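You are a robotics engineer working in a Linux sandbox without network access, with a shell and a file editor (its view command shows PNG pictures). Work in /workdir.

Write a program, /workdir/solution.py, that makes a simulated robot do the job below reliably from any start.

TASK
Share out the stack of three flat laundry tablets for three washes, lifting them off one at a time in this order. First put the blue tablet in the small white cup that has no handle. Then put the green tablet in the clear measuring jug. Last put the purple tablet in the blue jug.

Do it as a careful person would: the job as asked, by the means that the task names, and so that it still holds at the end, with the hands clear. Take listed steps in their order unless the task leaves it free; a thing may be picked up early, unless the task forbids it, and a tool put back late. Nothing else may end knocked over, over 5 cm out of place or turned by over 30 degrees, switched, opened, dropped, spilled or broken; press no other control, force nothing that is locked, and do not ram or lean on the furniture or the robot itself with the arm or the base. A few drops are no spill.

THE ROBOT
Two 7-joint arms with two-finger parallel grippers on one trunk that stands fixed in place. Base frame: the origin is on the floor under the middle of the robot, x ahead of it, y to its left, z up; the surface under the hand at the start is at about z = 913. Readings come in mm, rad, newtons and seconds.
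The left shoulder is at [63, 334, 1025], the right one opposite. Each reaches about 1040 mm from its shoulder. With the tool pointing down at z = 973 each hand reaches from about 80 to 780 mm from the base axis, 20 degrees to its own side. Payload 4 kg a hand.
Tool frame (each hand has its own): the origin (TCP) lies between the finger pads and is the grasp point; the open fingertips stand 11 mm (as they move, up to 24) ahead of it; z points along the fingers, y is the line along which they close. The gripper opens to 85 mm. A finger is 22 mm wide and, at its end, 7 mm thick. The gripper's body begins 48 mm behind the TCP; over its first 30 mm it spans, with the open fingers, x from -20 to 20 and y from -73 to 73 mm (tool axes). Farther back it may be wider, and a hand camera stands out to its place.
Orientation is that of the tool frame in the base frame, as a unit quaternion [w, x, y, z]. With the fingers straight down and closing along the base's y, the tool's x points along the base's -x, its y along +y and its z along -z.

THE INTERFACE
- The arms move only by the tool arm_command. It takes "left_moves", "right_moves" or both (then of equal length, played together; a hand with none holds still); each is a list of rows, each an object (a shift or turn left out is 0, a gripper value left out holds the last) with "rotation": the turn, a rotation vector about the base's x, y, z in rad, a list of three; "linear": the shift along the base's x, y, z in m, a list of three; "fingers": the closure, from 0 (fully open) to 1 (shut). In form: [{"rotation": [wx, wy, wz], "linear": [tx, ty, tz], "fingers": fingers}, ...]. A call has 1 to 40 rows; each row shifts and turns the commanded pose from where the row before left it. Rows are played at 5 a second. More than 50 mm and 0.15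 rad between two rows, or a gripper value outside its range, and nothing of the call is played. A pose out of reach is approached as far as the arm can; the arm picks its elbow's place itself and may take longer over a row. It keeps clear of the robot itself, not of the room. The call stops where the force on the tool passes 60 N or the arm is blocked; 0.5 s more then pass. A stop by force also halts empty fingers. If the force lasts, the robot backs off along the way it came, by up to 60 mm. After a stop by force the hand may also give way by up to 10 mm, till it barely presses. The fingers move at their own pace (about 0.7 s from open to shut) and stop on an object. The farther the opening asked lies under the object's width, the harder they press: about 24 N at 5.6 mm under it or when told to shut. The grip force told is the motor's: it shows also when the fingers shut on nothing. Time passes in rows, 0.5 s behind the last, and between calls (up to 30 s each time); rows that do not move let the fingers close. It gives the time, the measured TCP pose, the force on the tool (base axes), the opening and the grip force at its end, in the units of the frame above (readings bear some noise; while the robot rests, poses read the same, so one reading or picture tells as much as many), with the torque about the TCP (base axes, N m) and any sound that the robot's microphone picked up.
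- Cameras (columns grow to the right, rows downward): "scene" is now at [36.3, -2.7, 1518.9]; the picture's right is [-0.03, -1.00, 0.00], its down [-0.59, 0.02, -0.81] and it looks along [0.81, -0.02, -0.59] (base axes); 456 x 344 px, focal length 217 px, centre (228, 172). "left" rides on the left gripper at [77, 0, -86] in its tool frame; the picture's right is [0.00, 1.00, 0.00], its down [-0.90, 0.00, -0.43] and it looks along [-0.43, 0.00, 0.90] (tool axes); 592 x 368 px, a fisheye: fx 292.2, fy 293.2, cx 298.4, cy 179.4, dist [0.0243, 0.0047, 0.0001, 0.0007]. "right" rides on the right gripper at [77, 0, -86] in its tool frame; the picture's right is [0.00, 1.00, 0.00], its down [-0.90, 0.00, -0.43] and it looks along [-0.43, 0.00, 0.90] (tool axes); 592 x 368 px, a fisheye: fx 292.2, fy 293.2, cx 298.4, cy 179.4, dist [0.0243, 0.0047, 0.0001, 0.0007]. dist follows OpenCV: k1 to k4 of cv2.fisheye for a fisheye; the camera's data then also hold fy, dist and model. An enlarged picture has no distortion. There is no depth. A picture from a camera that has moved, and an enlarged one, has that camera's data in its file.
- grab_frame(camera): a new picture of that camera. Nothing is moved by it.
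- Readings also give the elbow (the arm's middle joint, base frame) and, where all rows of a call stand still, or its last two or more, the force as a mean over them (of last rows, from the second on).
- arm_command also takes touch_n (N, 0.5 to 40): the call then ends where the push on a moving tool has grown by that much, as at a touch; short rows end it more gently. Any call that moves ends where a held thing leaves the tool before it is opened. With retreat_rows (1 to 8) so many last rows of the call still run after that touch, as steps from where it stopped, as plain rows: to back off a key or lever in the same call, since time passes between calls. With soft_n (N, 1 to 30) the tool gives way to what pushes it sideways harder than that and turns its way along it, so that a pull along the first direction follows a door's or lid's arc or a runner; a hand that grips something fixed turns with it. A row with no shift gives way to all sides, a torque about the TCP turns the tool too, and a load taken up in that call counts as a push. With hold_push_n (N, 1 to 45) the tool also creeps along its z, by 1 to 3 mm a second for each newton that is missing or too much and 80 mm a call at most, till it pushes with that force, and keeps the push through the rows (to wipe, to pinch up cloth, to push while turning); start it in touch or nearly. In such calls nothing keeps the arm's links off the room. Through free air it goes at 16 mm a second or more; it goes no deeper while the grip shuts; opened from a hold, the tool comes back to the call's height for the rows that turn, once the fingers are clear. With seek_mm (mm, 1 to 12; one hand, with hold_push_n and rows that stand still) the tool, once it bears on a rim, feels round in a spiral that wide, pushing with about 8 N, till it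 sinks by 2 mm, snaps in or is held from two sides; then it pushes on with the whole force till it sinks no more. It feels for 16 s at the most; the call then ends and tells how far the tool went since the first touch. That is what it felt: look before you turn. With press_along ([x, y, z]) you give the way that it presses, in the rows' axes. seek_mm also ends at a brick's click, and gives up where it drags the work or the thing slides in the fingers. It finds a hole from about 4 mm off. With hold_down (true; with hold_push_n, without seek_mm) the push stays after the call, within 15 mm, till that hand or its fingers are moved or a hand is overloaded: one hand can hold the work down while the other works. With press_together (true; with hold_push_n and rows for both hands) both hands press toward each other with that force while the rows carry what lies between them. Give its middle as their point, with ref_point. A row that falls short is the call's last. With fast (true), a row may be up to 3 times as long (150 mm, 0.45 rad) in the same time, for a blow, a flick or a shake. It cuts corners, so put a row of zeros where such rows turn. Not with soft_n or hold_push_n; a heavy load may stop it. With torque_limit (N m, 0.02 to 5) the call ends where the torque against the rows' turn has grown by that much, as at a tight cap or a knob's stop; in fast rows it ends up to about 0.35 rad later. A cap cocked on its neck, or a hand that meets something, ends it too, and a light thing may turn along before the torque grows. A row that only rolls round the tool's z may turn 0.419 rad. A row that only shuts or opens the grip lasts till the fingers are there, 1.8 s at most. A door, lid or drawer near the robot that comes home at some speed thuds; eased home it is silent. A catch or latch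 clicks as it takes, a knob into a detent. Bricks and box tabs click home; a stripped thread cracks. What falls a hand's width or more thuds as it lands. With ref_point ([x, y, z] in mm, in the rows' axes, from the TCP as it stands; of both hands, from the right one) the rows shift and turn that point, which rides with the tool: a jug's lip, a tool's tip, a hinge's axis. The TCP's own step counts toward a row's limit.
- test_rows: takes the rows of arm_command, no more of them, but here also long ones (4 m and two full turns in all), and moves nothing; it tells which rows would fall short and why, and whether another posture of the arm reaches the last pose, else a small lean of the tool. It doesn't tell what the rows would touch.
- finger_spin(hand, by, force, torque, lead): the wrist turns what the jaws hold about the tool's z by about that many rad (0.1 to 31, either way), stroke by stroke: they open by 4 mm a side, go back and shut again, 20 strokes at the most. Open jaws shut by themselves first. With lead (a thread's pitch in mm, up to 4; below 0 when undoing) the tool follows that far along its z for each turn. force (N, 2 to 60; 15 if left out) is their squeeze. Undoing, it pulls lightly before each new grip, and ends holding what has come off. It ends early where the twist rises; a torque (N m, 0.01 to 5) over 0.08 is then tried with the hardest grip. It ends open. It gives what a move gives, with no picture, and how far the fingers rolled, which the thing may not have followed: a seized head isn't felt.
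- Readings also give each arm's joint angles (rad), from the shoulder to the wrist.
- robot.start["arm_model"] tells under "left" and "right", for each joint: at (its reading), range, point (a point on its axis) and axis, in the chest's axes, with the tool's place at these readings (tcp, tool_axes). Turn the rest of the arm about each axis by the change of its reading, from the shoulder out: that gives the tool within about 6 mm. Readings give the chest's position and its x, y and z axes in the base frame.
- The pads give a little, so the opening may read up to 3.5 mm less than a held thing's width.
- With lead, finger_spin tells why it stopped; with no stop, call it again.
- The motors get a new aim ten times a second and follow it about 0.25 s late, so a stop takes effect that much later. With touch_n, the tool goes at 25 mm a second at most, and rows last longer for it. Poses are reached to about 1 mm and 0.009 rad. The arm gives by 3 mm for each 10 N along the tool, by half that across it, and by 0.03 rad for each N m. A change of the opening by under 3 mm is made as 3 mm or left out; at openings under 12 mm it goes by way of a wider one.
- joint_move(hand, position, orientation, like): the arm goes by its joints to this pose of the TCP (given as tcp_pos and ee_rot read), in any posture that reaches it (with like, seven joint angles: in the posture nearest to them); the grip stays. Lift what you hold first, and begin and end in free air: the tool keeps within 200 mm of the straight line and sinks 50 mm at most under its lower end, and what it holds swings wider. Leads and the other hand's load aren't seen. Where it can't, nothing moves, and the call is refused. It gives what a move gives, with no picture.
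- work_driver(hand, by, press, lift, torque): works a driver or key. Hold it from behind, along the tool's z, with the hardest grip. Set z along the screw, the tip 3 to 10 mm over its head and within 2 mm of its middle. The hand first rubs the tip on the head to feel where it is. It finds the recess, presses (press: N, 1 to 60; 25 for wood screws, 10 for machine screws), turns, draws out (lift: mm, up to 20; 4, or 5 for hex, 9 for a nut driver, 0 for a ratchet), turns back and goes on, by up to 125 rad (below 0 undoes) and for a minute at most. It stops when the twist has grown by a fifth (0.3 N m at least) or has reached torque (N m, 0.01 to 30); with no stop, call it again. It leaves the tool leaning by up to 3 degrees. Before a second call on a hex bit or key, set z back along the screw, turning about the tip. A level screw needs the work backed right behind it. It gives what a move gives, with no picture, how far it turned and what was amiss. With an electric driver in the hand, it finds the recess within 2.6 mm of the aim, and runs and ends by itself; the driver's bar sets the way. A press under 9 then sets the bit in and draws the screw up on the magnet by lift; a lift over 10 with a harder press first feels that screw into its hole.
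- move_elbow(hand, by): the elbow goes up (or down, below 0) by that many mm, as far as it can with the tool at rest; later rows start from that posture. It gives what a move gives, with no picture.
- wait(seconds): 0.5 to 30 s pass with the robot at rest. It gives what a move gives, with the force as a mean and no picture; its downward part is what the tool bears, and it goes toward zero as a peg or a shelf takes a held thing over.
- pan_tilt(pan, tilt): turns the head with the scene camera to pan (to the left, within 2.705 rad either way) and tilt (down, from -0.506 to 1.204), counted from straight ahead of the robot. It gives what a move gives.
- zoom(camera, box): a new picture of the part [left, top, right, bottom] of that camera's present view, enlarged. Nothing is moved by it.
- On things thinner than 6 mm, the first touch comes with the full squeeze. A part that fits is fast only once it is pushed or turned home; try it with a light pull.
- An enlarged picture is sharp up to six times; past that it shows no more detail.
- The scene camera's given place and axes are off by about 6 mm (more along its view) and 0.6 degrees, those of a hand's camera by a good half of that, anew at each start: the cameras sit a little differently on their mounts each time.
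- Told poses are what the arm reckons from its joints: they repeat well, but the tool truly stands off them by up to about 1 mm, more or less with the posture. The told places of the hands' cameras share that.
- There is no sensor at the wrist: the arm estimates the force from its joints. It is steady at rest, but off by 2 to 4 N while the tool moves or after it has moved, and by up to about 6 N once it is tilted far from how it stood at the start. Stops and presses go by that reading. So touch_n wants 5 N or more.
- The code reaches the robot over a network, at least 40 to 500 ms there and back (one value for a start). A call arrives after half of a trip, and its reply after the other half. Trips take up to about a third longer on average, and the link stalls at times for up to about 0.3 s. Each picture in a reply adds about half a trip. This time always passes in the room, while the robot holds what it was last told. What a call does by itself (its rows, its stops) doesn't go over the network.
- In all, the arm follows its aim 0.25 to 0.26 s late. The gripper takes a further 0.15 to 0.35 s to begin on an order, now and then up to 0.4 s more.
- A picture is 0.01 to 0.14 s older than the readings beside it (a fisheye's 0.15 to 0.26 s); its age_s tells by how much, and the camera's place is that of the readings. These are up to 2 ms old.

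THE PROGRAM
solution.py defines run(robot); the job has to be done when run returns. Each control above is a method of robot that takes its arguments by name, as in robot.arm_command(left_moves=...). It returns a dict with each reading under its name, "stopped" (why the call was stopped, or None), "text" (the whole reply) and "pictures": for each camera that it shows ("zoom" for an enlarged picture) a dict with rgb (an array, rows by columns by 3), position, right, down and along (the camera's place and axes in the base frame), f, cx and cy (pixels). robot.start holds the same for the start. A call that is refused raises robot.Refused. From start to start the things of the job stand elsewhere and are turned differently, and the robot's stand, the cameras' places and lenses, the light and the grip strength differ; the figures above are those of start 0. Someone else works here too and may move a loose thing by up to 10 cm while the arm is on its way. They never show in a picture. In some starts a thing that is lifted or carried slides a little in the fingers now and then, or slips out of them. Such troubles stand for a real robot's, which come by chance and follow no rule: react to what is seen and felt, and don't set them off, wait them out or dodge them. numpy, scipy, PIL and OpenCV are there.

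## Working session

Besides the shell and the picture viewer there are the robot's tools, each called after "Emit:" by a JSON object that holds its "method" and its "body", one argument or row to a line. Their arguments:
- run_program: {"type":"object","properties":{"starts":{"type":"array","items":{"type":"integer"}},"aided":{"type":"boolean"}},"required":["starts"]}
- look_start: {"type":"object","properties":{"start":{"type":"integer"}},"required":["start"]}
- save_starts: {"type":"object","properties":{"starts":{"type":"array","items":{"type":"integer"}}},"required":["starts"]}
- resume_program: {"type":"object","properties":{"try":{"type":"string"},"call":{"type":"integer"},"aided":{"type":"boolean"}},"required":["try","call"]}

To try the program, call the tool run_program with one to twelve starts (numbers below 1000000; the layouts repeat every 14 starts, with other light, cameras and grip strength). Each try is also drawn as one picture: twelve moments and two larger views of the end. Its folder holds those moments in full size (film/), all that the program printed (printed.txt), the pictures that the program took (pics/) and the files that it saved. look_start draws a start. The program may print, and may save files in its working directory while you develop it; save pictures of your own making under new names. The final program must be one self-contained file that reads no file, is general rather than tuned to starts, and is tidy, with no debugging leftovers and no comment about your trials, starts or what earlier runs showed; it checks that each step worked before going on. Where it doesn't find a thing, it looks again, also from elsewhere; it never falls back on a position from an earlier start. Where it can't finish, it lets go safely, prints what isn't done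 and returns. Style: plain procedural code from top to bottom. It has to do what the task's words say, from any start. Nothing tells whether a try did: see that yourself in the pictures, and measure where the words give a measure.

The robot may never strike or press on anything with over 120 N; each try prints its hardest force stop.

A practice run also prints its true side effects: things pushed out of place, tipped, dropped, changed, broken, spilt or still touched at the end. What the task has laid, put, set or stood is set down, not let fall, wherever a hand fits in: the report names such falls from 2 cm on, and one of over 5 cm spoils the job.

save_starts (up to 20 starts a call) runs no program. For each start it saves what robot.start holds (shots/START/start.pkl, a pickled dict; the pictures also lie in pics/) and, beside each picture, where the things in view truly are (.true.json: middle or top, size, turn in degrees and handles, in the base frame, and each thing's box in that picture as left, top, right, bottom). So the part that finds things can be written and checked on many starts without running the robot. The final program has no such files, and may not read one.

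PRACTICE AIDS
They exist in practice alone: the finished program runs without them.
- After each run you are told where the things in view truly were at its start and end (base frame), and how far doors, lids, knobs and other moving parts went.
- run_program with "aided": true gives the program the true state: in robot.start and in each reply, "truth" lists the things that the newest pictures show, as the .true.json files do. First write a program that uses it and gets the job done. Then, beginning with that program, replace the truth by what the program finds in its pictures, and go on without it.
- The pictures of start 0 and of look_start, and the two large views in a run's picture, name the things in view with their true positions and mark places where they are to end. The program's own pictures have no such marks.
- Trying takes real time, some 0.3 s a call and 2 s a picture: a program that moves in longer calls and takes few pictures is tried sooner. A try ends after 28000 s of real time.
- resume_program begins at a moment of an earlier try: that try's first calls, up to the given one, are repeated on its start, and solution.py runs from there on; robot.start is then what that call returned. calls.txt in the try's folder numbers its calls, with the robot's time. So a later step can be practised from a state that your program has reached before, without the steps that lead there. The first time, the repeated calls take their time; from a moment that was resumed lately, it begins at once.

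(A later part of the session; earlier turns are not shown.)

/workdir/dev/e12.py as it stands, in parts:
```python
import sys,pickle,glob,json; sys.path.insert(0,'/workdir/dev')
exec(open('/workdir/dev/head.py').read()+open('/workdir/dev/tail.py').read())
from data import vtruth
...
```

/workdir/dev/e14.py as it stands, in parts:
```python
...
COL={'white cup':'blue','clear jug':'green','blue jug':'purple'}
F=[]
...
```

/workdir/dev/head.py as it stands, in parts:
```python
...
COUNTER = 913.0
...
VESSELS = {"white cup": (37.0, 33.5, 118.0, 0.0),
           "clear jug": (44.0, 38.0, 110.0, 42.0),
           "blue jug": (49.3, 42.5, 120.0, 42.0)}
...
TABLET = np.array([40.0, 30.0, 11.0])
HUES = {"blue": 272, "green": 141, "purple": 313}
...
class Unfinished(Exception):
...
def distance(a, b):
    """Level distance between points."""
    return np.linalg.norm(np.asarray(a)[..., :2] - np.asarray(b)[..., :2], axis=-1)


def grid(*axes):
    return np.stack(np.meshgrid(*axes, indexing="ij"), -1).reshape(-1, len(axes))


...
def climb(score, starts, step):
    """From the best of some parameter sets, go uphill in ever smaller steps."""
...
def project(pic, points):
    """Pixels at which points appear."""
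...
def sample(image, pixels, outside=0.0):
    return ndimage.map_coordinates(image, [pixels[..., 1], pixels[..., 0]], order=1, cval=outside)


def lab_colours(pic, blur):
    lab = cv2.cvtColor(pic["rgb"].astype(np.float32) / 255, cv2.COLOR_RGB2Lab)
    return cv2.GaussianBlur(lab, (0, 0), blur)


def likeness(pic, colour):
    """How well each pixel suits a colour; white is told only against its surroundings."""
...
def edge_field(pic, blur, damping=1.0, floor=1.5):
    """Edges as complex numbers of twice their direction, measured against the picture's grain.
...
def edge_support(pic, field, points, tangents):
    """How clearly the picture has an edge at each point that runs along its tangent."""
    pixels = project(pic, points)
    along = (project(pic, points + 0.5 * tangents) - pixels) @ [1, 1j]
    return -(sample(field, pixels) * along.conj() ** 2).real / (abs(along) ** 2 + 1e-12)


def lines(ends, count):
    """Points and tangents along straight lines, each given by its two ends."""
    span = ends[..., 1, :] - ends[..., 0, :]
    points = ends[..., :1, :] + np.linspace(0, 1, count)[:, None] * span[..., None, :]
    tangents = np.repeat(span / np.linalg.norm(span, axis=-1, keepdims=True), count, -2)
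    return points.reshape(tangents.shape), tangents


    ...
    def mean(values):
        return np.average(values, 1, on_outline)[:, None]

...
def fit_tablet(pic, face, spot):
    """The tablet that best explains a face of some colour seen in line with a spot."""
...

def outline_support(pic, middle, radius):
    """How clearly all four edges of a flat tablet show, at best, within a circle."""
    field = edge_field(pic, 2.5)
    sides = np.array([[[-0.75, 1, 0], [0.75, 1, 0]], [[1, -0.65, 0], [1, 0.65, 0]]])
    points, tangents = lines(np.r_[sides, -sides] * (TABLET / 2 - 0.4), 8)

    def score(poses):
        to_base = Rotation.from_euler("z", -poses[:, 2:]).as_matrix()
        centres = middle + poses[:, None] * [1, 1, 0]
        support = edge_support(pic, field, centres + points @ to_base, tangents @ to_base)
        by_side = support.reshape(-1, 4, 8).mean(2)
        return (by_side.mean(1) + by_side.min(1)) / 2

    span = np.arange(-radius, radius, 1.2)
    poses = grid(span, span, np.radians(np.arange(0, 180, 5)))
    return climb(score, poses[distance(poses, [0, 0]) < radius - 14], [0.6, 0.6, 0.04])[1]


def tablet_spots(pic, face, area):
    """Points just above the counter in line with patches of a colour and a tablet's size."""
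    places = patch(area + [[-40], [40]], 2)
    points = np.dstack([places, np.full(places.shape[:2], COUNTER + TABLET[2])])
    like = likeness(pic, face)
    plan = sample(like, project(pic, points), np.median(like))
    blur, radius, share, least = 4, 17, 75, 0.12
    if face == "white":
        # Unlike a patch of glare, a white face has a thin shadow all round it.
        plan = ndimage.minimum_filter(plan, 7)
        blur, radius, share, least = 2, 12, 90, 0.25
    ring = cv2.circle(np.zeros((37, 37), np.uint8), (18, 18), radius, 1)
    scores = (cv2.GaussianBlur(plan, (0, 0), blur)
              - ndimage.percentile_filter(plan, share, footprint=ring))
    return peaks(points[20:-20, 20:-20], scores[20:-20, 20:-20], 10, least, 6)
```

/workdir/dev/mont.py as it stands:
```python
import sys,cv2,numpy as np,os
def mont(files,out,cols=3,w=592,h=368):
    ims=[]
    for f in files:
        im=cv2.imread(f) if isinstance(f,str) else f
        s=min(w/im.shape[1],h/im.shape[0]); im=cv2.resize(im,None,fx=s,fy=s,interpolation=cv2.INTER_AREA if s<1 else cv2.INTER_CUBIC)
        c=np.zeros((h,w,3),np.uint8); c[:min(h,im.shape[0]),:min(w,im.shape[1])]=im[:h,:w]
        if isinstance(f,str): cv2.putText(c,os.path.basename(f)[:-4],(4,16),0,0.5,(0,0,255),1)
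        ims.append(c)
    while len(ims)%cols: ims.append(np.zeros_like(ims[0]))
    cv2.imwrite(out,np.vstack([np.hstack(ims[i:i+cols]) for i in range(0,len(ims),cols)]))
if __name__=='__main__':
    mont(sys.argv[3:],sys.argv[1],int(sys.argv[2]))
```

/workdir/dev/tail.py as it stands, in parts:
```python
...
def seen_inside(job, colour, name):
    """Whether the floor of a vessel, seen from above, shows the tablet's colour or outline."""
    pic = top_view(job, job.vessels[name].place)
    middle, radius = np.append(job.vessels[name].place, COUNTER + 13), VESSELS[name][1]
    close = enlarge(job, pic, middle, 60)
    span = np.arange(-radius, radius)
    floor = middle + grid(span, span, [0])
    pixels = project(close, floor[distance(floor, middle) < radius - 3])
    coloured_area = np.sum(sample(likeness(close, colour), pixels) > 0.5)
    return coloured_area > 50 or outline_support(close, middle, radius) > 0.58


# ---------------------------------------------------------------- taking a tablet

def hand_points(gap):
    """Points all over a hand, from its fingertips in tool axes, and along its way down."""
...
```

```bash
cd /workdir && cat dev/harness.py && cat dev/e14.py && cat dev/wdata.py && cat dev/fails.py && ls dev runs
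```

```text
# ======== practice harness (not part of the solution) ========
import pickle, time
LOG = []; TRACE = []
MODE = "__MODE__"
_run = run
def _r(v):
    if isinstance(v, SimpleNamespace): return "{" + " ".join(f"{k}={_r(x)}" for k, x in vars(v).items() if k != "axes") + (" up=%s x=%s" % (_r(v.axes[2]), _r(v.axes[:2, 0])) if hasattr(v, "axes") else "") + "}"
    if isinstance(v, np.ndarray): return str(v.round(2 if abs(v).max(initial=0) < 8 else 1).tolist()) if v.size < 9 else "arr"
    if isinstance(v, (float, np.floating)): return "%.2f" % v
    if isinstance(v, (tuple, list)): return "(" + ",".join(_r(x) for x in v) + ")"
    if isinstance(v, dict): return "pic%s" % v.get("i", "") if "rgb" in v else "dict"
    return str(v)
def _wrap(name):
    f = globals()[name]
    def g(*a, **k):
        out = f(*a, **k)
        args = [x for x in a if not (isinstance(x, SimpleNamespace) and hasattr(x, "robot"))]
        if name in ("look", "enlarge"):
            out["i"] = len(LOG); LOG.append(dict(pic={k: v for k, v in out.items() if k != "whole"}, truth=STATE.truth, now={k: v for k, v in a[0].now.items() if k not in ("pictures", "truth", "text", "arm_model")}, vessels={n: dict(vars(v)) for n, v in a[0].vessels.items()}, call=STATE.calls))
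        if name == "fit_tablet": LOG[a[0]["i"]].setdefault("fits", []).append((a[1], a[2], dict(vars(out))))
        extra = ""
        if name in ("move", "set_gap"): extra = " gap %s stop %s at %s elbow %s" % (a[0].now[a[1] + "_finger_gap"], a[0].now["stopped"], _r(measured_pose(a[0], a[1])[0]), a[0].now[a[1] + "_elbow"])
        TRACE.append("%d %s%s -> %s%s" % (STATE.calls, name, _r(args), _r(out), extra))
        return out
    globals()[name] = g
STATE = SimpleNamespace(truth=None, calls=0)
for _n in "look enlarge fit_tablet fit_vessel mount_error move set_gap plan_grasp follow_vessel seen_inside close_in lower_into outline_support search spot_tablet".split(): _wrap(_n)
class Proxy:
    def __init__(self, robot):
        self._robot = robot; self.start = robot.start; self.Refused = robot.Refused
    def __getattr__(self, name):
        def call(**k):
            STATE.calls += 1; r = getattr(self._robot, name)(**k); STATE.truth = r.get("truth"); return r
        return call
def _inject(seed):
    """Open the fingers once per tablet at some point of the carry, as a slip would."""
    rng = np.random.default_rng(seed); inner = move; done = set(); real_share = share_out; cur = {}
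    def share(job, colour, name):
        cur.update(colour=colour, when=rng.choice(MODE.split(",")), frac=rng.uniform(0.05, 1)); return real_share(job, colour, name)
    def mv(job, hand, tip, yaw, lean, step=40, gap=None, **options):
        if job.load and cur["colour"] not in done:
            here, y0, l0 = measured_pose(job, hand); w = cur["when"]; f = cur["frac"]
            far = distance(here, tip) > 90
            if w == "flip" and far:
                done.add(cur["colour"])
                for _ in range(200):
                    at = np.array([rng.uniform(430, 640), here[1] + rng.uniform(-230, 120), COUNTER + 60])
                    if vessel_clearance(job, at[None]) > 130 and distance(at, here) > 70: break
                else: at = here + [-60, -70, 0]; at[2] = COUNTER + 60
                tilt = 0.75 * heading(bearing(hand, at)); y1 = bearing(hand, at) + 0.17 * SIDE[hand]
                inner(job, hand, np.append(at[:2], CARRY_LEVEL), y1, tilt, 30); at[2] = COUNTER + rng.uniform(95, 150); inner(job, hand, at, y1, tilt, 30)
                set_gap(job, hand, job.load.width + 8); job.robot.wait(seconds=0.5); set_gap(job, hand, job.load.width - SQUEEZE)
                print(" [dropped %s: flip at %s]" % (cur["colour"], at.round().astype(int))); return False
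            if w == "over" and options.get("touch_n"):
                done.add(cur["colour"]); a = rng.uniform(0, 6.28); at = here + [*(heading(a) * rng.uniform(0, 22)), rng.uniform(0, 40)]
                inner(job, hand, at, y0, l0 + heading(rng.uniform(0, 6.28)) * rng.uniform(0, 0.3), 15)
                set_gap(job, hand, job.load.width + 8); job.robot.wait(seconds=0.5); set_gap(job, hand, job.load.width - SQUEEZE)
                print(" [dropped %s: over at %s]" % (cur["colour"], at.round())); return False
            if (w == "lift" and here[2] > 940 and not far) or (w in ("carry", "rim") and far) or (w in ("lean", "edge") and not far):
                done.add(cur["colour"])
                if w == "rim": f = 1 - rng.uniform(15, 70) / distance(here, tip)
                at = here + (tip - here) * f
                if w == "lean":
                    inner(job, hand, here + [0, 0, 6], y0, l0, 5); a = rng.uniform(0, 6.28); at = here + [*(heading(a) * [25, 20]), 6]; f = 0
                inner(job, hand, at, y0 + (yaw - y0) * f, l0 + (lean - l0) * f, step)
                set_gap(job, hand, job.load.width + 8); job.robot.wait(seconds=0.5)
                if w == "lean": inner(job, hand, at + [0, 0, 30], y0, l0, 10)
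                set_gap(job, hand, job.load.width - SQUEEZE); print(" [dropped %s: %s at %s]" % (cur["colour"], w, at.round()))
                return False
        return inner(job, hand, tip, yaw, lean, step, gap, **options)
    globals().update(move=mv, share_out=share)
def run(robot):
    if MODE != "none": _inject(int(robot.start["pictures"]["scene"]["rgb"].sum()))
    try: _run(Proxy(robot))
    finally:
        pickle.dump(LOG, open("log.pkl", "wb")); open("trace.txt", "w").write("\n".join(TRACE))
import sys,pickle,glob,re; sys.path.insert(0,'/workdir/dev')
from head import *
from floors import floors
from multiprocessing import Pool
COL={'white cup':'blue','clear jug':'green','blue jug':'purple'}
F=[]
FULL={('352',2),('353',2)}
for f in floors(['011*','013*','014*']):
    if f['run'] in('325',) or (f['run']=='322' and f['name']=='clear jug'): continue
    T=[t['tilt'] for t in f['T']]
    if not f['e']['truth']: T=[-1] if f['said']=='True' else ([180] if (f['run'],f['k']) in FULL else [])
    F.append((f['run'],f['name'],f['e']['pic'],f['place'],T))
for d in sorted(glob.glob('/workdir/runs/012*')):
    for e in pickle.load(open(d+'/log.pkl','rb')):
        if e['tag'].startswith('floor'): F.append((d[-3:],e['tag'][6:],e['pic'],e['spot'],[]))
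def disc(pic,place,name):
    r=VESSELS[name][1]; span=np.arange(-r,r); m=np.append(place,COUNTER+13); fl=m+grid(span,span,[0]); return project(pic,fl[distance(fl,m)<r-3])
def grey(pic): return dict(pic,rgb=np.repeat(pic['rgb'].mean(2,keepdims=True),3,2))
def osup(pic,middle,radius,blur,off,fl):
    field = edge_field(pic, blur,1,fl)
    sides = np.array([[[-0.75, 1, 0], [0.75, 1, 0]], [[1, -0.65, 0], [1, 0.65, 0]]])
    points, tangents = lines(np.r_[sides, -sides] * (TABLET / 2 +off), 8)
    def score(poses):
        to_base = Rotation.from_euler("z", -poses[:, 2:]).as_matrix()
        centres = middle + poses[:, None] * [1, 1, 0]
        by_side = edge_support(pic, field, centres + points @ to_base, tangents @ to_base).reshape(-1, 4, 8).mean(2)
        return (by_side.mean(1) + by_side.min(1)) / 2
    span = np.arange(-radius, radius, 1.2); poses = grid(span, span, np.radians(np.arange(0, 180, 5)))
    return climb(score, poses[distance(poses, [0, 0]) < radius - 14], [0.6, 0.6, 0.04])[1]
CFG=[(2.5,-0.4,1.5),(3.5,-0.4,1.5),(3.5,-1,1.5),(3.5,-1,0.7),(5,-1,1.5),(2.5,-1,0.7)]
def job(i):
    run,name,pic,place,T=F[i]
    if T and T[0]<150: return None
    return [round(float(osup(grey(pic),np.append(place,COUNTER+13),VESSELS[name][1],*c)),2) for c in CFG]
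if __name__=='__main__':
    for run,name,pic,place,T in F:
        px=disc(pic,place,name); lab=lab_colours(pic,2); v=np.stack([sample(lab[...,k],px) for k in range(3)],1)
        gain=110/np.median(sample(pic['rgb'].mean(2),px)); p2=dict(pic,rgb=np.clip(cv2.GaussianBlur(pic['rgb'].astype(np.float32),(0,0),2)*max(gain,1),0,255))
        a,b=[(sample(likeness(p,COL[name]),px)>0.5).sum() for p in (pic,p2)]
        if name=='white cup' and T and T[0]<150:
            m=np.median(v[v[:,2]<np.percentile(v[:,2],25)],0); print(run,T,a,b,'L %.0f c %.0f h %.0f'%(m[0],np.hypot(m[1],m[2]),np.degrees(np.arctan2(m[2],m[1]))%360),end='; ')
        elif (not T and max(a,b)>3) or (T and T[0]<150 and min(a,b)<300): print('\n!',run,name,T,a,b)
    R=Pool(2).map(job,range(len(F))); print()
    for k,c in enumerate(CFG):
        S=[(r[k],f[0],f[1][:2],f[4]) for r,f in zip(R,F) if r]
        print(c,'full',sorted(s[:3] for s in S if s[3])[:5],'\n   empty',sorted((s[:3] for s in S if not s[3]),reverse=True)[:4],'cup',max(s[0] for s in S if not s[3] and s[2]=='wh'))
import sys,pickle,glob,re; sys.path.insert(0,'/workdir/dev')
from head import *
W=[]
for d in sorted(glob.glob('/workdir/runs/006*')+glob.glob('/workdir/runs/01[3-9]*')):
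    L=pickle.load(open(d+'/log.pkl','rb')); seen=[]
    for i,e in enumerate(L):
        for t in e['truth'] or []:
            if t['name']=='laundry tablet' and t['tilt']>150 and t['centre'][2]<921:
                pic=e['pic']; c=np.array(t['centre'],float); px=project(pic,c); h,w=pic['rgb'].shape[:2]
                if not(20<px[0]<w-20 and 20<px[1]<h-20): continue
                key=np.r_[c[:2],pic['position'],pic['f']/10]
                if any(abs(key-k).max()<8 for k in seen): continue
                scale=pic['f']/np.linalg.norm(c-pic['position'])
                seen.append(key); W.append(dict(run=d[-3:],i=i,pic=pic,c=c,yaw=t['yaw'],scale=scale,kind=('head' if pic['position'][2]>1450 else 'hand')+('' if 'dist' in pic else 'z')))
if __name__=='__main__':
    for w in W:
        if w['scale']<0.4: continue
        spot=w['c']+[0,0,5.5]; t=fit_tablet(w['pic'],'white',spot)
        S=tablet_spots(w['pic'],'white',square(spot,130)); r=[k for k,s in enumerate(S) if distance(s,spot)<15]
        print(w['run'],w['i'],w['kind'],'%.2f'%w['scale'],'z%d'%w['pic']['position'][2],'q %.2f err %.0f dz %.0f'%(t.quality,distance(t.centre,w['c']),t.centre[2]-w['c'][2]),'cand',r,len(S))
"""Show hover looks that found nothing and close_in failures."""
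import sys,pickle,re,glob; sys.path.insert(0,'/workdir/dev')
from show import *
ims=[]
for d in sorted(sum((glob.glob('/workdir/runs/'+a) for a in sys.argv[1:]),[])):
    L=pickle.load(open(d+'/log.pkl','rb')); T=open(d+'/trace.txt').read().split('\n'); last=None; plan=''
    for k,l in enumerate(T):
        m=re.match(r'\d+ look\((left|right)\) -> pic(\d+)',l)
        if m: last=int(m.group(2))
        if ' plan_grasp' in l: plan=l
        m=re.match(r'(\d+) spot_tablet\(\(pic(\d+)\),(\w+),\[\[(.*?), (.*?)\].*-> None',l)
        bad=None
        if m and float(m.group(4))!=290: bad='hover'
        elif ' close_in' in l and l.endswith('False'): bad='close'
        elif ' plan_grasp' in l and l.endswith('None'): bad='plan'
        if bad:
            if bad=='close' and 'centre=' in plan and 'width=11' in plan and '-e' in sys.argv[0]: continue
            c=np.array(eval(re.search(r'centre=(\[.*?\])',plan).group(1))); e=L[last]
            fits=[(f[0],f[2]['centre'].round().tolist(),round(float(f[2]['quality']),2)) for x in L[last:last+12] if x['call']<=int(l.split()[0]) for f in x.get('fits',[]) if distance(f[2]['centre'],c)<45]
            print(d[-3:],l.split()[0],bad,c,fits,[(t['centre'],t['tilt']) for t in e['truth'] or [] if t['name']=='laundry tablet' and distance(t['centre'],c)<45],T[k-1][-90:] if 'False gap' in T[k-1] else '')
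            if bad=='hover' or not e.get('fits'): e=dict(e,fits=[('aim',0,dict(centre=c,axes=np.eye(3),quality=0))])
            im=draw(e,80,300); cv2.putText(im,d[-3:]+bad,(4,290),0,.55,(0,255,0),2); ims.append(im)
if ims: mont(ims[:18],'/workdir/view/a.png',6,300,300)
dev:
base.py
brief.py
build.sh
collect.py
data.py
e1.py
e10.py
e11.py
e12.py
e13.py
e14.py
e2.py
e3.py
e4.py
e5.py
e6.py
e7.py
e8.py
e9.py
fails.py
floors.py
harness.py
head.py
head_v1.py
mont.py
show.py
tail.py
tail_v1.py
tops.py
vdata.py
vis0.py
vis1.py
wdata.py

runs:
002_start8
003_start12
004_start0
004_start10
004_start11
004_start12
005_start1
005_start13
005_start2
005_start3
005_start4
005_start5
005_start6
005_start7
005_start8
005_start9
006_start100
006_start101
006_start102
006_start103
009_start300
009_start301
010_start310
010_start311
010_start312
010_start313
010_start314
010_start315
011_start320
011_start321
011_start322
011_start323
011_start324
011_start325
012_start330
012_start331
012_start332
012_start333
012_start334
012_start335
012_start336
012_start337
012_start338
012_start339
012_start340
012_start341
013_start350
013_start351
013_start352
013_start353
013_start354
013_start355
014_start350
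014_start351
014_start352
014_start353
014_start354
014_start356
```

```bash
cd /workdir && python3 - <<'E'
import re
p='dev/head.py'; s=open(p).read()
old=s[s.index("def outline_support"):s.index("def tablet_spots")]
new='''def outline_support(pic, middle, radius):
    """How clearly all four edges of a flat tablet show, at best, within a circle."""
    field = edge_field(dict(pic, rgb=pic["rgb"].mean(2, keepdims=True).repeat(3, 2)), 3.5, 1, 0.7)
    sides = np.array([[[-0.75, 1, 0], [0.75, 1, 0]], [[1, -0.65, 0], [1, 0.65, 0]]])
    points, tangents = lines(np.r_[sides, -sides] * (TABLET / 2 - 1), 8)

    def score(poses):
        to_base = Rotation.from_euler("z", -poses[:, 2:]).as_matrix()
        centres = middle + poses[:, None] * [1, 1, 0]
        support = edge_support(pic, field, centres + points @ to_base, tangents @ to_base)
        by_side = support.reshape(-1, 4, 8).mean(2)
        return (by_side.mean(1) + by_side.min(1)) / 2

    span = np.arange(-radius, radius, 1.2)
    poses = grid(span, span, np.radians(np.arange(0, 180, 5)))
    return climb(score, poses[distance(poses, [0, 0]) < radius - 14], [0.6, 0.6, 0.04])[1]


def coloured_area(pic, colour, middle, radius):
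    """The square millimetres within a circle, however dimly lit, that have a colour."""
    span = np.arange(-radius, radius)
    points = middle + grid(span, span, [0])
    pixels = project(pic, points[distance(points, middle) < radius])
    rgb = cv2.GaussianBlur(pic["rgb"].astype(np.float32), (0, 0), 2)
    gain = max(110 / np.median(sample(rgb.mean(2), pixels, 110) + 1), 1)
    like = likeness(dict(pic, rgb=np.minimum(gain * rgb, 255)), colour)
    return np.sum(sample(like, pixels) > 0.5)


'''
s=s.replace(old,new); open(p,'w').write(s)
p='dev/tail.py'; s=open(p).read()
old=s[s.index("    span = np.arange(-radius, radius)\n    floor"):s.index("\n\n# ---------------------------------------------------------------- taking a tablet")]
new='''    return (coloured_area(close, colour, middle, radius - 3) > 50
            or outline_support(close, middle, radius) > 0.6)
'''
s=s.replace(old,new); open(p,'w').write(s)
E
cat > dev/e15.py <<'E'
from e14 import *
def job(i):
    run,name,pic,place,T=F[i]; m=np.append(place,COUNTER+13); r=VESSELS[name][1]
    return int(coloured_area(pic,COL[name],m,r-3)), round(float(outline_support(pic,m,r)),2)
if __name__=='__main__':
    R=Pool(2).map(job,range(len(F)))
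    ok=[(a>50 or o>0.6) for a,o in R]
    print(len(F),'wrong:',[(f[0],f[1],f[4],r) for f,r,k in zip(F,R,ok) if k!=bool(f[4])])
    print('empty',sorted(r[0] for f,r in zip(F,R) if not f[4])[-4:],sorted(r[1] for f,r in zip(F,R) if not f[4])[-4:])
    print('full',sorted((r for f,r in zip(F,R) if f[4]))[:14])
E
cd dev && time python3 e15.py && time python3 wdata.py | awk '{ if ($7<0.65 || $9>4 || $13=="[]") print }' | head -60
```

```text
112 wrong: []
empty [0, 0, 0, 0] [0.47, 0.48, 0.51, 0.53]
full [(0, 0.66), (0, 0.72), (0, 0.86), (0, 0.9), (0, 0.94), (0, 0.96), (0, 0.99), (0, 0.99), (0, 0.99), (0, 0.99), (0, 0.99), (0, 0.99), (0, 1.0), (164, 0.59)]
101 16 headz 0.58 z1503 q 0.01 err 9 dz 0 cand [] 2
101 17 headz 1.71 z1503 q -0.04 err 5 dz 0 cand [] 1
101 19 hand 1.83 z1057 q 0.82 err 6 dz 0 cand [0] 2
101 20 hand 2.21 z1026 q 0.64 err 6 dz 0 cand [0] 2
101 33 headz 0.65 z1503 q 0.88 err 10 dz 0 cand [0] 2
101 34 headz 1.71 z1503 q -0.14 err 8 dz 0 cand [0] 1
101 35 hand 1.02 z1194 q 0.99 err 5 dz 0 cand [0] 2
101 36 hand 1.82 z1058 q 0.74 err 6 dz 0 cand [0] 3
101 37 hand 2.20 z1025 q 0.20 err 7 dz 0 cand [1] 3
350 15 headz 0.60 z1503 q 0.98 err 10 dz 0 cand [0] 1
350 26 headz 2.15 z1503 q 0.99 err 10 dz 0 cand [0] 1
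350 27 hand 1.01 z1206 q 0.63 err 1 dz 0 cand [0] 1
351 32 hand 0.45 z1348 q 0.97 err 12 dz 12 cand [0] 1
351 36 headz 0.60 z1503 q 0.96 err 10 dz 0 cand [0] 1
351 53 headz 2.15 z1503 q 0.98 err 10 dz 0 cand [0] 1
352 73 hand 0.55 z1350 q 0.87 err 6 dz 0 cand [0] 1
352 76 headz 0.59 z1503 q -0.06 err 5 dz 12 cand [0] 1
352 88 headz 2.13 z1503 q -0.09 err 14 dz 22 cand [0] 1
352 160 hand 1.89 z1052 q 0.49 err 2 dz 0 cand [0] 5
352 161 hand 2.38 z1015 q 0.17 err 7 dz 12 cand [2] 6
355 125 headz 0.58 z1503 q 0.92 err 5 dz 12 cand [0] 1
355 134 headz 2.15 z1503 q 0.93 err 14 dz 22 cand [0] 1
355 138 hand 2.17 z1030 q 0.61 err 0 dz 0 cand [0] 5
350 47 headz 0.60 z1503 q 0.93 err 10 dz 0 cand [0] 1
350 53 headz 2.15 z1503 q 0.99 err 10 dz 0 cand [0] 1
351 17 hand 0.47 z1347 q 0.91 err 7 dz 0 cand [0] 1
351 21 headz 0.60 z1503 q 0.98 err 10 dz 0 cand [0] 1
351 37 headz 2.15 z1503 q 0.98 err 10 dz 22 cand [0] 1
351 39 hand 1.05 z1195 q 0.39 err 2 dz 0 cand [] 0
351 123 hand 1.71 z1048 q -0.00 err 7 dz 12 cand [] 2
351 125 headz 0.57 z1503 q 0.86 err 10 dz 0 cand [0] 3
351 127 headz 1.42 z1503 q 0.01 err 17 dz 22 cand [0] 1
351 135 headz 1.98 z1503 q 0.00 err 8 dz 12 cand [0] 1
351 136 headz 2.14 z1503 q -0.00 err 18 dz 22 cand [0] 2
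354 111 hand 0.60 z1368 q -0.01 err 12 dz 0 cand [] 1
354 115 headz 0.54 z1503 q -0.14 err 27 dz 22 cand [] 1
354 126 headz 2.11 z1503 q -0.18 err 24 dz 22 cand [] 1
354 127 hand 1.02 z1196 q 0.26 err 1 dz 0 cand [0] 1
354 128 handz 1.91 z1197 q 0.30 err 1 dz 0 cand [0] 3
354 145 hand 1.00 z1192 q 0.00 err 1 dz 0 cand [] 1
354 146 handz 2.46 z1192 q 0.03 err 7 dz 12 cand [2] 4
354 163 hand 1.76 z1080 q 0.02 err 2 dz 0 cand [] 5
real	0m16.597s
user	0m24.889s
sys	0m4.519s

real	0m6.465s
user	0m6.464s
sys	0m0.324s
```

```bash
cd /workdir/dev && cat > e16.py <<'E'
from wdata import *
from multiprocessing import Pool
SIDES=np.array([[[-0.75, 1, 0], [0.75, 1, 0]], [[1, -0.65, 0], [1, 0.65, 0]]])
def osc(pic,field,middle,span,off=-0.6):
    points, tangents = lines(np.r_[SIDES, -SIDES] * (TABLET / 2 +off), 8)
    def score(poses):
        to_base = Rotation.from_euler("z", -poses[:, 2:]).as_matrix()
        centres = middle + poses[:, None] * [1, 1, 0]
        by_side = edge_support(pic, field, centres + points @ to_base, tangents @ to_base).reshape(-1, 4, 8).mean(2)
        return (by_side.mean(1) + by_side.min(1)) / 2
    s = np.arange(-span, span+.1, 1.2); poses = grid(s, s, np.radians(np.arange(0, 180, 5)))
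    return climb(score, poses, [0.6, 0.6, 0.04])
CFG=[(0.8,1.5),(1.2,1.5),(1.2,6),(2,1.5),(0.8,6)]
def job(w):
    out=[]
    for b,fl in CFG:
        p,s=osc(w['pic'],edge_field(w['pic'],b,1,fl),w['c']+[0,0,5],14); out.append('%.2f/%2.0f'%(s,np.hypot(*p[:2])))
    t=fit_tablet(w['pic'],'white',w['c']+[0,0,5.5])
    return '%s %3d %5s %.2f q %5.2f  '%(w['run'],w['i'],w['kind'],w['scale'],t.quality)+'  '.join(out)
if __name__=='__main__':
    print('\n'.join(Pool(2).map(job,[w for w in W if w['scale']>0.9])))
E
time python3 e16.py
```

```text
101  17 headz 1.71 q -0.04  0.93/14  0.96/14  0.90/14  0.98/14  0.83/14
101  18  hand 1.05 q  0.98  0.98/ 5  0.99/ 4  0.97/ 5  0.98/ 4  0.96/ 5
101  19  hand 1.83 q  0.82  0.92/ 6  0.95/ 6  0.92/ 6  0.97/ 6  0.87/ 6
101  20  hand 2.21 q  0.64  0.85/ 6  0.88/ 6  0.81/ 7  0.92/ 7  0.75/ 7
101  34 headz 1.71 q -0.14  0.94/11  0.97/11  0.93/11  0.98/11  0.88/11
101  35  hand 1.02 q  0.99  0.98/ 5  0.99/ 5  0.97/ 5  0.99/ 5  0.96/ 5
101  36  hand 1.82 q  0.74  0.93/ 6  0.96/ 6  0.90/ 6  0.98/ 6  0.82/ 6
101  37  hand 2.20 q  0.20  0.73/ 6  0.81/ 6  0.63/ 6  0.83/ 6  0.52/ 6
350  26 headz 2.15 q  0.99  0.98/ 8  0.99/ 8  0.98/ 8  1.00/ 8  0.96/ 8
350  27  hand 1.01 q  0.63  0.92/ 1  0.91/ 1  0.86/ 1  0.87/ 1  0.87/ 0
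350  28 handz 2.12 q  0.79  0.96/ 0  0.97/ 0  0.95/ 0  0.97/ 0  0.93/ 1
351  53 headz 2.15 q  0.98  0.93/ 8  0.96/ 9  0.91/ 8  0.98/ 8  0.83/ 8
351  54  hand 1.05 q  0.69  0.96/ 0  0.95/ 0  0.92/ 1  0.92/ 1  0.92/ 1
351 117 handz 1.95 q  0.75  0.99/ 0  0.99/ 0  0.98/ 0  0.99/ 0  0.97/ 0
352  88 headz 2.13 q -0.09  0.96/13  0.98/13  0.95/13  0.99/13  0.91/13
352  89  hand 1.04 q  0.96  0.97/ 3  0.98/ 3  0.96/ 3  0.98/ 3  0.95/ 3
352  91 handz 1.95 q  0.97  0.98/ 3  0.99/ 3  0.96/ 3  0.99/ 3  0.94/ 3
352 160  hand 1.89 q  0.49  0.88/ 2  0.92/ 2  0.82/ 2  0.94/ 2  0.74/ 2
352 161  hand 2.38 q  0.17  0.81/ 2  0.85/ 1  0.75/ 1  0.83/ 2  0.65/ 2
355 134 headz 2.15 q  0.93  0.94/ 7  0.96/ 7  0.91/ 7  0.97/ 7  0.87/ 7
355 135  hand 1.01 q  0.97  0.99/ 3  0.99/ 2  0.98/ 2  0.99/ 2  0.98/ 3
355 136 handz 1.96 q  0.96  0.99/ 2  0.99/ 2  0.98/ 2  1.00/ 2  0.97/ 2
355 137  hand 1.67 q  0.93  0.98/ 1  0.99/ 1  0.97/ 0  0.99/ 0  0.95/ 1
355 138  hand 2.17 q  0.61  0.89/ 0  0.89/ 1  0.82/ 1  0.88/ 1  0.79/ 0
350  53 headz 2.15 q  0.99  0.98/ 8  0.99/ 8  0.97/ 8  0.99/ 8  0.95/ 8
350  61  hand 1.04 q  0.98  0.99/ 2  0.99/ 2  0.98/ 2  0.98/ 2  0.98/ 2
350  62 handz 2.10 q  0.98  0.99/ 1  1.00/ 1  0.99/ 0  1.00/ 1  0.98/ 0
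350  64  hand 1.83 q  0.82  0.98/ 2  0.99/ 1  0.97/ 1  0.99/ 1  0.95/ 1
351  37 headz 2.15 q  0.98  0.94/ 9  0.97/ 9  0.92/ 9  0.99/ 8  0.84/ 9
351  39  hand 1.05 q  0.39  0.65/ 1  0.64/ 1  0.62/ 1  0.58/ 0  0.61/ 1
351  62  hand 1.03 q  0.98  0.99/ 1  0.99/ 1  0.98/ 1  0.99/ 1  0.98/ 1
351  63 handz 1.96 q  0.98  0.99/ 1  1.00/ 1  0.99/ 1  1.00/ 1  0.97/ 1
351  64  hand 1.74 q  0.95  0.98/ 3  0.99/ 2  0.98/ 2  0.99/ 2  0.96/ 3
351  65  hand 1.86 q  0.93  0.98/ 2  0.99/ 2  0.97/ 2  0.99/ 2  0.96/ 2
351 123  hand 1.71 q -0.00  0.24/ 8  0.25/16  0.19/ 8  0.25/16  0.19/ 8
351 127 headz 1.42 q  0.01  0.90/10  0.93/ 9  0.88/10  0.93/ 8  0.86/10
351 135 headz 1.98 q  0.00  0.95/ 9  0.97/ 9  0.94/ 9  0.98/ 9  0.89/ 9
351 136 headz 2.14 q -0.00  0.95/ 9  0.97/ 9  0.93/ 9  0.98/ 9  0.87/ 9
351 144  hand 1.04 q  0.98  0.99/ 1  0.99/ 1  0.98/ 1  0.98/ 1  0.98/ 1
351 145 handz 1.72 q  0.98  0.99/ 0  0.99/ 0  0.98/ 0  0.99/ 1  0.97/ 0
351 147  hand 1.80 q  0.94  0.98/ 2  0.99/ 1  0.97/ 2  0.99/ 1  0.95/ 2
351 148  hand 1.94 q  0.93  0.98/ 1  0.99/ 2  0.97/ 2  0.99/ 2  0.93/ 1
354 126 headz 2.11 q -0.18  0.97/14  0.98/14  0.96/14  0.97/14  0.94/14
354 127  hand 1.02 q  0.26  0.74/ 2  0.67/ 1  0.57/ 1  0.51/ 1  0.64/ 1
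354 128 handz 1.91 q  0.30  0.96/ 1  0.95/ 1  0.91/ 1  0.88/ 2  0.93/ 1
354 143  hand 0.98 q  0.94  0.98/ 1  0.98/ 1  0.97/ 1  0.98/ 0  0.97/ 1
354 144 handz 1.92 q  0.93  1.00/ 2  1.00/ 2  0.99/ 2  0.99/ 2  0.99/ 2
354 145  hand 1.00 q  0.00  0.80/ 1  0.78/ 1  0.70/ 1  0.67/ 1  0.73/ 1
354 146 handz 2.46 q  0.03  0.34/ 2  0.40/10  0.33/ 2  0.38/12  0.33/ 2
354 163  hand 1.76 q  0.02  0.81/ 3  0.76/ 3  0.73/ 3  0.69/ 6  0.76/ 3
354 178  hand 0.99 q  0.98  0.99/ 3  0.99/ 3  0.98/ 3  0.99/ 3  0.98/ 3
354 179 handz 1.99 q  0.98  0.99/ 3  1.00/ 3  0.99/ 3  1.00/ 3  0.98/ 3
354 180  hand 1.76 q  0.94  0.98/ 3  0.99/ 2  0.97/ 2  0.99/ 2  0.96/ 2
real	0m17.248s
user	0m30.462s
sys	0m1.879s
```

```bash
cd /workdir/dev && cat > e17.py <<'E'
from e16 import *
from show import draw
from mont import mont
J=[]
for d in sorted(glob.glob('/workdir/runs/01[0134]*')):
    L=pickle.load(open(d+'/log.pkl','rb'))
    for i,e in enumerate(L):
        for face,spot,fit in e.get('fits',[]):
            if face=='white' and 'dist' not in e['pic']:
                T=[t for t in e['truth'] or [] if t['name']=='laundry tablet' and distance(t['centre'],spot)<32]
                J.append((d[-7:],i,e['pic'],spot,fit['quality'],[t['tilt'] for t in T],bool(e['truth'])))
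def job(j):
    run,i,pic,spot,q,T,has=j
    spot=np.append(spot[:2],COUNTER+10.5)
    out=[osc(pic,edge_field(pic,b,1,fl),spot,14) for b,fl in((1.2,1.5),(1.2,6))]
    c=spot+out[0][0]*[1,1,0]
    return [round(float(o[1]),2) for o in out],max(int(coloured_area(pic,k,c,12)) for k in HUES),c
if __name__=='__main__':
    R=Pool(2).map(job,J); ims=[]
    print(len(J))
    for j,r in sorted(zip(J,R),key=lambda x:-x[1][0][0]):
        true=any(t>150 for t in j[5])
        if (true and r[0][0]<0.9) or (not true and r[0][0]>0.5):
            print(j[0],j[1],'q %.2f'%j[4],j[5],j[6],r[0],r[1],r[2].round())
            if not j[5] and len(ims)<18:
                px=project(j[2],r[2]).astype(int); im=j[2]['rgb'].copy(); cv2.circle(im,tuple(int(v) for v in px),4,(255,0,0),1); cv2.putText(im,'%s %d %.2f'%(j[0],j[1],r[0][0]),(4,30),0,1,(0,255,0),2); ims.append(im)
    mont(ims,'/workdir/view/a.png',6,300,220)
E
time python3 e17.py
```

```text
882
tart321 95 q 0.32 [0, 0] True [1.0, 0.99] 437 [530.  14. 924.]
tart325 103 q 0.05 [0, 0] True [1.0, 1.0] 437 [533.  68. 924.]
tart352 36 q 0.98 [] False [1.0, 0.99] 0 [ 559. -211.  924.]
tart324 123 q 0.24 [0, 0] True [0.99, 0.99] 437 [479.  26. 924.]
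tart353 34 q 0.97 [] False [0.99, 0.99] 0 [776. -48. 924.]
tart353 56 q 0.97 [] False [0.99, 0.98] 0 [777. -48. 924.]
tart353 78 q 0.96 [] False [0.99, 0.98] 0 [777. -48. 924.]
tart353 111 q 0.97 [] False [0.99, 0.98] 0 [777. -48. 924.]
tart353 133 q 0.97 [] False [0.99, 0.98] 0 [777. -48. 924.]
tart353 155 q 0.97 [] False [0.99, 0.99] 0 [777. -48. 924.]
tart354 117 q 0.14 [] False [0.99, 0.97] 0 [ 487. -125.  924.]
tart354 131 q 0.13 [] False [0.99, 0.97] 0 [ 487. -125.  924.]
tart351 192 q 0.99 [] False [0.99, 0.98] 0 [532. -65. 924.]
tart352 82 q 0.01 [0, 0] True [0.99, 0.99] 437 [473.  30. 924.]
tart352 119 q -0.13 [0, 0] True [0.99, 0.99] 437 [479.  21. 924.]
tart352 123 q 0.10 [0, 0] True [0.99, 0.98] 437 [477.  28. 924.]
tart325 114 q 0.23 [0, 0] True [0.98, 0.97] 437 [536.  84. 924.]
tart353 89 q 0.88 [] False [0.98, 0.95] 0 [778. -48. 924.]
tart354 96 q 0.98 [] False [0.98, 0.96] 0 [ 476. -123.  924.]
tart354 100 q 0.14 [] False [0.98, 0.96] 0 [ 487. -125.  924.]
tart354 113 q 0.98 [] False [0.98, 0.96] 0 [ 476. -124.  924.]
tart354 128 q 0.97 [] False [0.98, 0.96] 0 [ 476. -124.  924.]
tart354 144 q 0.98 [] False [0.98, 0.95] 0 [ 476. -123.  924.]
tart354 147 q 0.12 [] False [0.98, 0.97] 0 [ 487. -125.  924.]
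tart354 159 q 0.97 [] False [0.98, 0.96] 0 [ 476. -123.  924.]
tart354 163 q 0.13 [] False [0.98, 0.97] 0 [ 487. -125.  924.]
tart354 175 q 0.98 [] False [0.98, 0.96] 0 [ 476. -123.  924.]
tart354 179 q 0.13 [] False [0.98, 0.97] 0 [ 487. -125.  924.]
tart354 190 q 0.98 [] False [0.98, 0.96] 0 [ 476. -123.  924.]
tart354 194 q 0.12 [] False [0.98, 0.96] 0 [ 486. -125.  924.]
tart351 184 q 0.97 [] False [0.97, 0.94] 0 [536. -72. 924.]
tart352 33 q 0.93 [] False [0.97, 0.94] 0 [ 563. -197.  924.]
tart351 119 q -0.22 [0] True [0.96, 0.95] 437 [479.  19. 924.]
tart322 360 q 0.27 [180] True [0.88, 0.77] 345 [ 780. -196.  924.]
tart353 109 q 0.91 [] False [0.88, 0.71] 0 [807. -49. 924.]
tart353 153 q 0.91 [] False [0.88, 0.71] 0 [807. -49. 924.]
tart322 398 q 0.13 [180] True [0.87, 0.69] 387 [ 785. -194.  924.]
tart353 76 q 0.91 [] False [0.87, 0.7] 0 [807. -49. 924.]
tart353 87 q 0.89 [] False [0.87, 0.69] 0 [807. -49. 924.]
tart353 131 q 0.88 [] False [0.87, 0.7] 0 [807. -49. 924.]
tart353 32 q 0.90 [] False [0.86, 0.69] 0 [807. -49. 924.]
tart353 54 q 0.89 [] False [0.85, 0.66] 0 [807. -50. 924.]
tart322 334 q 0.11 [180] True [0.73, 0.49] 427 [ 791. -193.  924.]
tart354 146 q 0.11 [] True [0.62, 0.53] 0 [ 480. -233.  924.]
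tart312 44 q 0.49 [0, 0] True [0.59, 0.57] 0 [496.  15. 924.]
tart352 57 q -0.30 [0, 0] True [0.59, 0.57] 0 [460.  25. 924.]
tart315 86 q 0.21 [0, 0] True [0.58, 0.51] 0 [451.  15. 924.]
tart323 78 q 0.52 [] True [0.57, 0.49] 0 [431. 158. 924.]
tart311 36 q 0.09 [] True [0.56, 0.44] 0 [554. 515. 924.]
tart350 57 q 0.04 [] True [0.56, 0.51] 0 [878. 609. 924.]
tart352 30 q -0.29 [] False [0.56, 0.54] 0 [459.  25. 924.]
tart320 150 q 0.46 [] True [0.55, 0.47] 0 [ 279. -328.  924.]
tart321 37 q 0.09 [] True [0.55, 0.43] 0 [860. 575. 924.]
tart323 134 q 0.29 [] True [0.55, 0.48] 0 [802. 596. 924.]
tart350 20 q 0.10 [] True [0.55, 0.44] 0 [557. 481. 924.]
tart312 37 q 0.11 [] True [0.54, 0.38] 0 [525. 459. 924.]
tart321 108 q 0.11 [] True [0.54, 0.36] 0 [603. 372. 924.]
tart350 73 q -0.00 [] True [0.54, 0.46] 0 [877. 609. 924.]
tart313 46 q 0.08 [] True [0.53, 0.35] 0 [511. 518. 924.]
tart323 101 q 0.28 [] True [0.53, 0.48] 0 [804. 594. 924.]
tart323 215 q 0.71 [] True [0.53, 0.46] 0 [431. 158. 924.]
tart323 267 q 0.30 [] True [0.53, 0.4] 0 [797. 591. 924.]
tart325 99 q 0.29 [] True [0.53, 0.44] 0 [607. 540. 924.]
tart350 52 q 0.10 [] True [0.53, 0.44] 0 [557. 480. 924.]
tart350 68 q 0.10 [] True [0.53, 0.44] 0 [556. 478. 924.]
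tart350 84 q 0.10 [] True [0.53, 0.44] 0 [554. 478. 924.]
tart350 100 q 0.10 [] True [0.53, 0.43] 0 [551. 477. 924.]
tart350 119 q -0.00 [] True [0.53, 0.43] 0 [876. 601. 924.]
tart351 133 q 0.08 [] True [0.53, 0.44] 0 [806. 589. 924.]
tart352 87 q -0.01 [] True [0.53, 0.45] 0 [794. 608. 924.]
tart352 173 q 0.21 [] True [0.53, 0.39] 0 [781. 365. 924.]
tart352 191 q -0.01 [] True [0.53, 0.44] 0 [781. 604. 924.]
tart350 54 q 0.10 [] True [0.53, 0.44] 0 [552. 478. 924.]
tart353 149 q -0.20 [0, 0] True [0.53, 0.35] 0 [527.  66. 924.]
tart354 123 q -0.04 [] True [0.53, 0.42] 0 [817. 577. 924.]
tart323 62 q 0.38 [] True [0.52, 0.38] 0 [787. 351. 924.]
tart323 63 q 0.28 [] True [0.52, 0.43] 0 [800. 591. 924.]
tart350 36 q 0.09 [] True [0.52, 0.43] 0 [551. 478. 924.]
tart352 121 q -0.01 [] True [0.52, 0.44] 0 [794. 608. 924.]
tart352 138 q -0.01 [] True [0.52, 0.44] 0 [792. 604. 924.]
tart354 127 q 0.16 [] False [0.52, 0.41] 0 [817. 342. 924.]
tart354 143 q 0.16 [] False [0.52, 0.43] 0 [817. 342. 924.]
tart355 133 q 0.11 [] True [0.52, 0.39] 0 [510. 509. 924.]
tart352 55 q 0.22 [] True [0.52, 0.43] 0 [780. 366. 924.]
tart352 58 q 0.19 [] True [0.52, 0.45] 0 [796. 610. 924.]
tart354 139 q -0.04 [] True [0.52, 0.42] 0 [818. 576. 924.]
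tart321 93 q 0.25 [] True [0.51, 0.37] 0 [608. 499. 924.]
tart322 401 q 0.14 [] True [0.51, 0.35] 0 [605. 375. 924.]
tart323 133 q 0.34 [] True [0.51, 0.39] 0 [787. 351. 924.]
tart323 182 q 0.61 [] True [0.51, 0.44] 0 [414. 158. 924.]
tart350 116 q 0.10 [] True [0.51, 0.43] 0 [552. 478. 924.]
tart351 70 q 0.09 [] True [0.51, 0.4] 0 [804. 589. 924.]
tart351 112 q 0.09 [] True [0.51, 0.42] 0 [805. 589. 924.]
tart352 174 q 0.04 [] True [0.51, 0.47] 0 [795. 610. 924.]
tart354 95 q 0.29 [] False [0.51, 0.41] 0 [819. 342. 924.]
tart354 112 q 0.29 [] False [0.51, 0.4] 0 [818. 341. 924.]
tart352 31 q 0.19 [] False [0.51, 0.45] 0 [796. 610. 924.]
tart352 100 q 0.42 [] True [0.51, 0.35] 0 [507. 108. 924.]
tart354 156 q -0.06 [] True [0.51, 0.42] 0 [818. 342. 924.]
tart356 73 q 0.03 [] True [0.51, 0.43] 0 [780. 568. 924.]
tart324 93 q 0.38 [180] True [0.45, 0.32] 0 [764.  30. 924.]
tart324 86 q 0.13 [180] True [0.32, 0.19] 0 [769.  30. 924.]
real	1m54.202s
user	3m19.673s
sys	0m21.441s
```

```bash
cd /workdir/dev && cat > e18.py <<'E'
import sys,pickle,glob; sys.path.insert(0,'/workdir/dev')
from head import *
rows=[]
for d in sorted(glob.glob('/workdir/runs/0[01][01349]*')):
    try: L=pickle.load(open(d+'/log.pkl','rb'))
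    except Exception: continue
    for i,e in enumerate(L):
        for face,spot,fit in e.get('fits',[]):
            if face=='white' or fit['quality']<0.4 or not e['truth']: continue
            c=fit['centre']; T=[t for t in e['truth'] if t['name']=='laundry tablet' and distance(t['centre'],c)<32]
            pts=c+fit['axes'][:,2]*5+grid([-10,0,10],[-7,0,7],[0])@fit['axes'].T
            lab=lab_colours(e['pic'],0.7); px=project(e['pic'],pts); v=[float(np.median(sample(lab[...,k],px))) for k in range(3)]
            rows.append((bool(T),face,round(v[0]),round(np.hypot(v[1],v[2])),round(float(fit['quality']),2),d[-3:],i,c.round().astype(int).tolist(),int(e['pic']['position'][2])))
print(len(rows))
for r in sorted(r for r in rows if not r[0]): print(r)
for r in sorted((r for r in rows if r[0]),key=lambda r:r[2])[:10]: print(r)
E
time python3 e18.py
```

```text
677
(False, 'blue', 6, 11, 0.66, '353', 78, [313, -322, 933], 1360)
(False, 'blue', 6, 11, 0.68, '353', 96, [311, -323, 933], 1361)
(False, 'blue', 7, 11, 0.42, '353', 59, [320, -326, 928], 1361)
(False, 'blue', 8, 10, 0.42, '353', 116, [314, -321, 928], 1360)
(False, 'blue', 9, 12, 0.74, '353', 154, [314, -322, 933], 1361)
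(False, 'blue', 9, 12, 0.85, '353', 136, [309, -326, 928], 1360)
(False, 'blue', 50, 16, 0.74, '353', 58, [704, 157, 929], 1361)
(False, 'blue', 53, 17, 0.75, '353', 153, [704, 157, 929], 1361)
(False, 'blue', 54, 17, 0.74, '353', 115, [704, 157, 929], 1360)
(False, 'blue', 55, 17, 0.71, '353', 95, [704, 157, 929], 1361)
(False, 'purple', 31, 64, 0.48, '321', 52, [820, 478, 925], 1363)
(False, 'purple', 57, 28, 0.99, '354', 22, [494, 19, 932], 1503)
(False, 'purple', 58, 28, 1.0, '354', 46, [494, 19, 932], 1503)
(False, 'purple', 62, 28, 0.68, '314', 70, [441, 26, 934], 1503)
(True, 'blue', 5, 12, 0.83, '300', 19, [589, 206, 918], 1359)
(True, 'blue', 5, 9, 0.59, '314', 42, [597, 203, 926], 1353)
(True, 'blue', 12, 13, 1.0, '315', 52, [484, -8, 928], 1035)
(True, 'green', 17, 16, 0.96, '313', 100, [434, 181, 918], 1022)
(True, 'blue', 17, 11, 0.74, '354', 57, [468, 15, 933], 1053)
(True, 'blue', 18, 16, 1.0, '315', 51, [484, -11, 930], 1065)
(True, 'purple', 19, 19, 0.7, '310', 144, [514, -107, 933], 1032)
(True, 'blue', 20, 16, 1.0, '314', 37, [481, 29, 940], 1041)
(True, 'blue', 20, 13, 0.9, '354', 27, [466, 17, 933], 1069)
(True, 'purple', 21, 20, 0.78, '310', 129, [518, -100, 933], 1032)
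real	0m4.289s
user	0m2.896s
sys	0m1.803s
```

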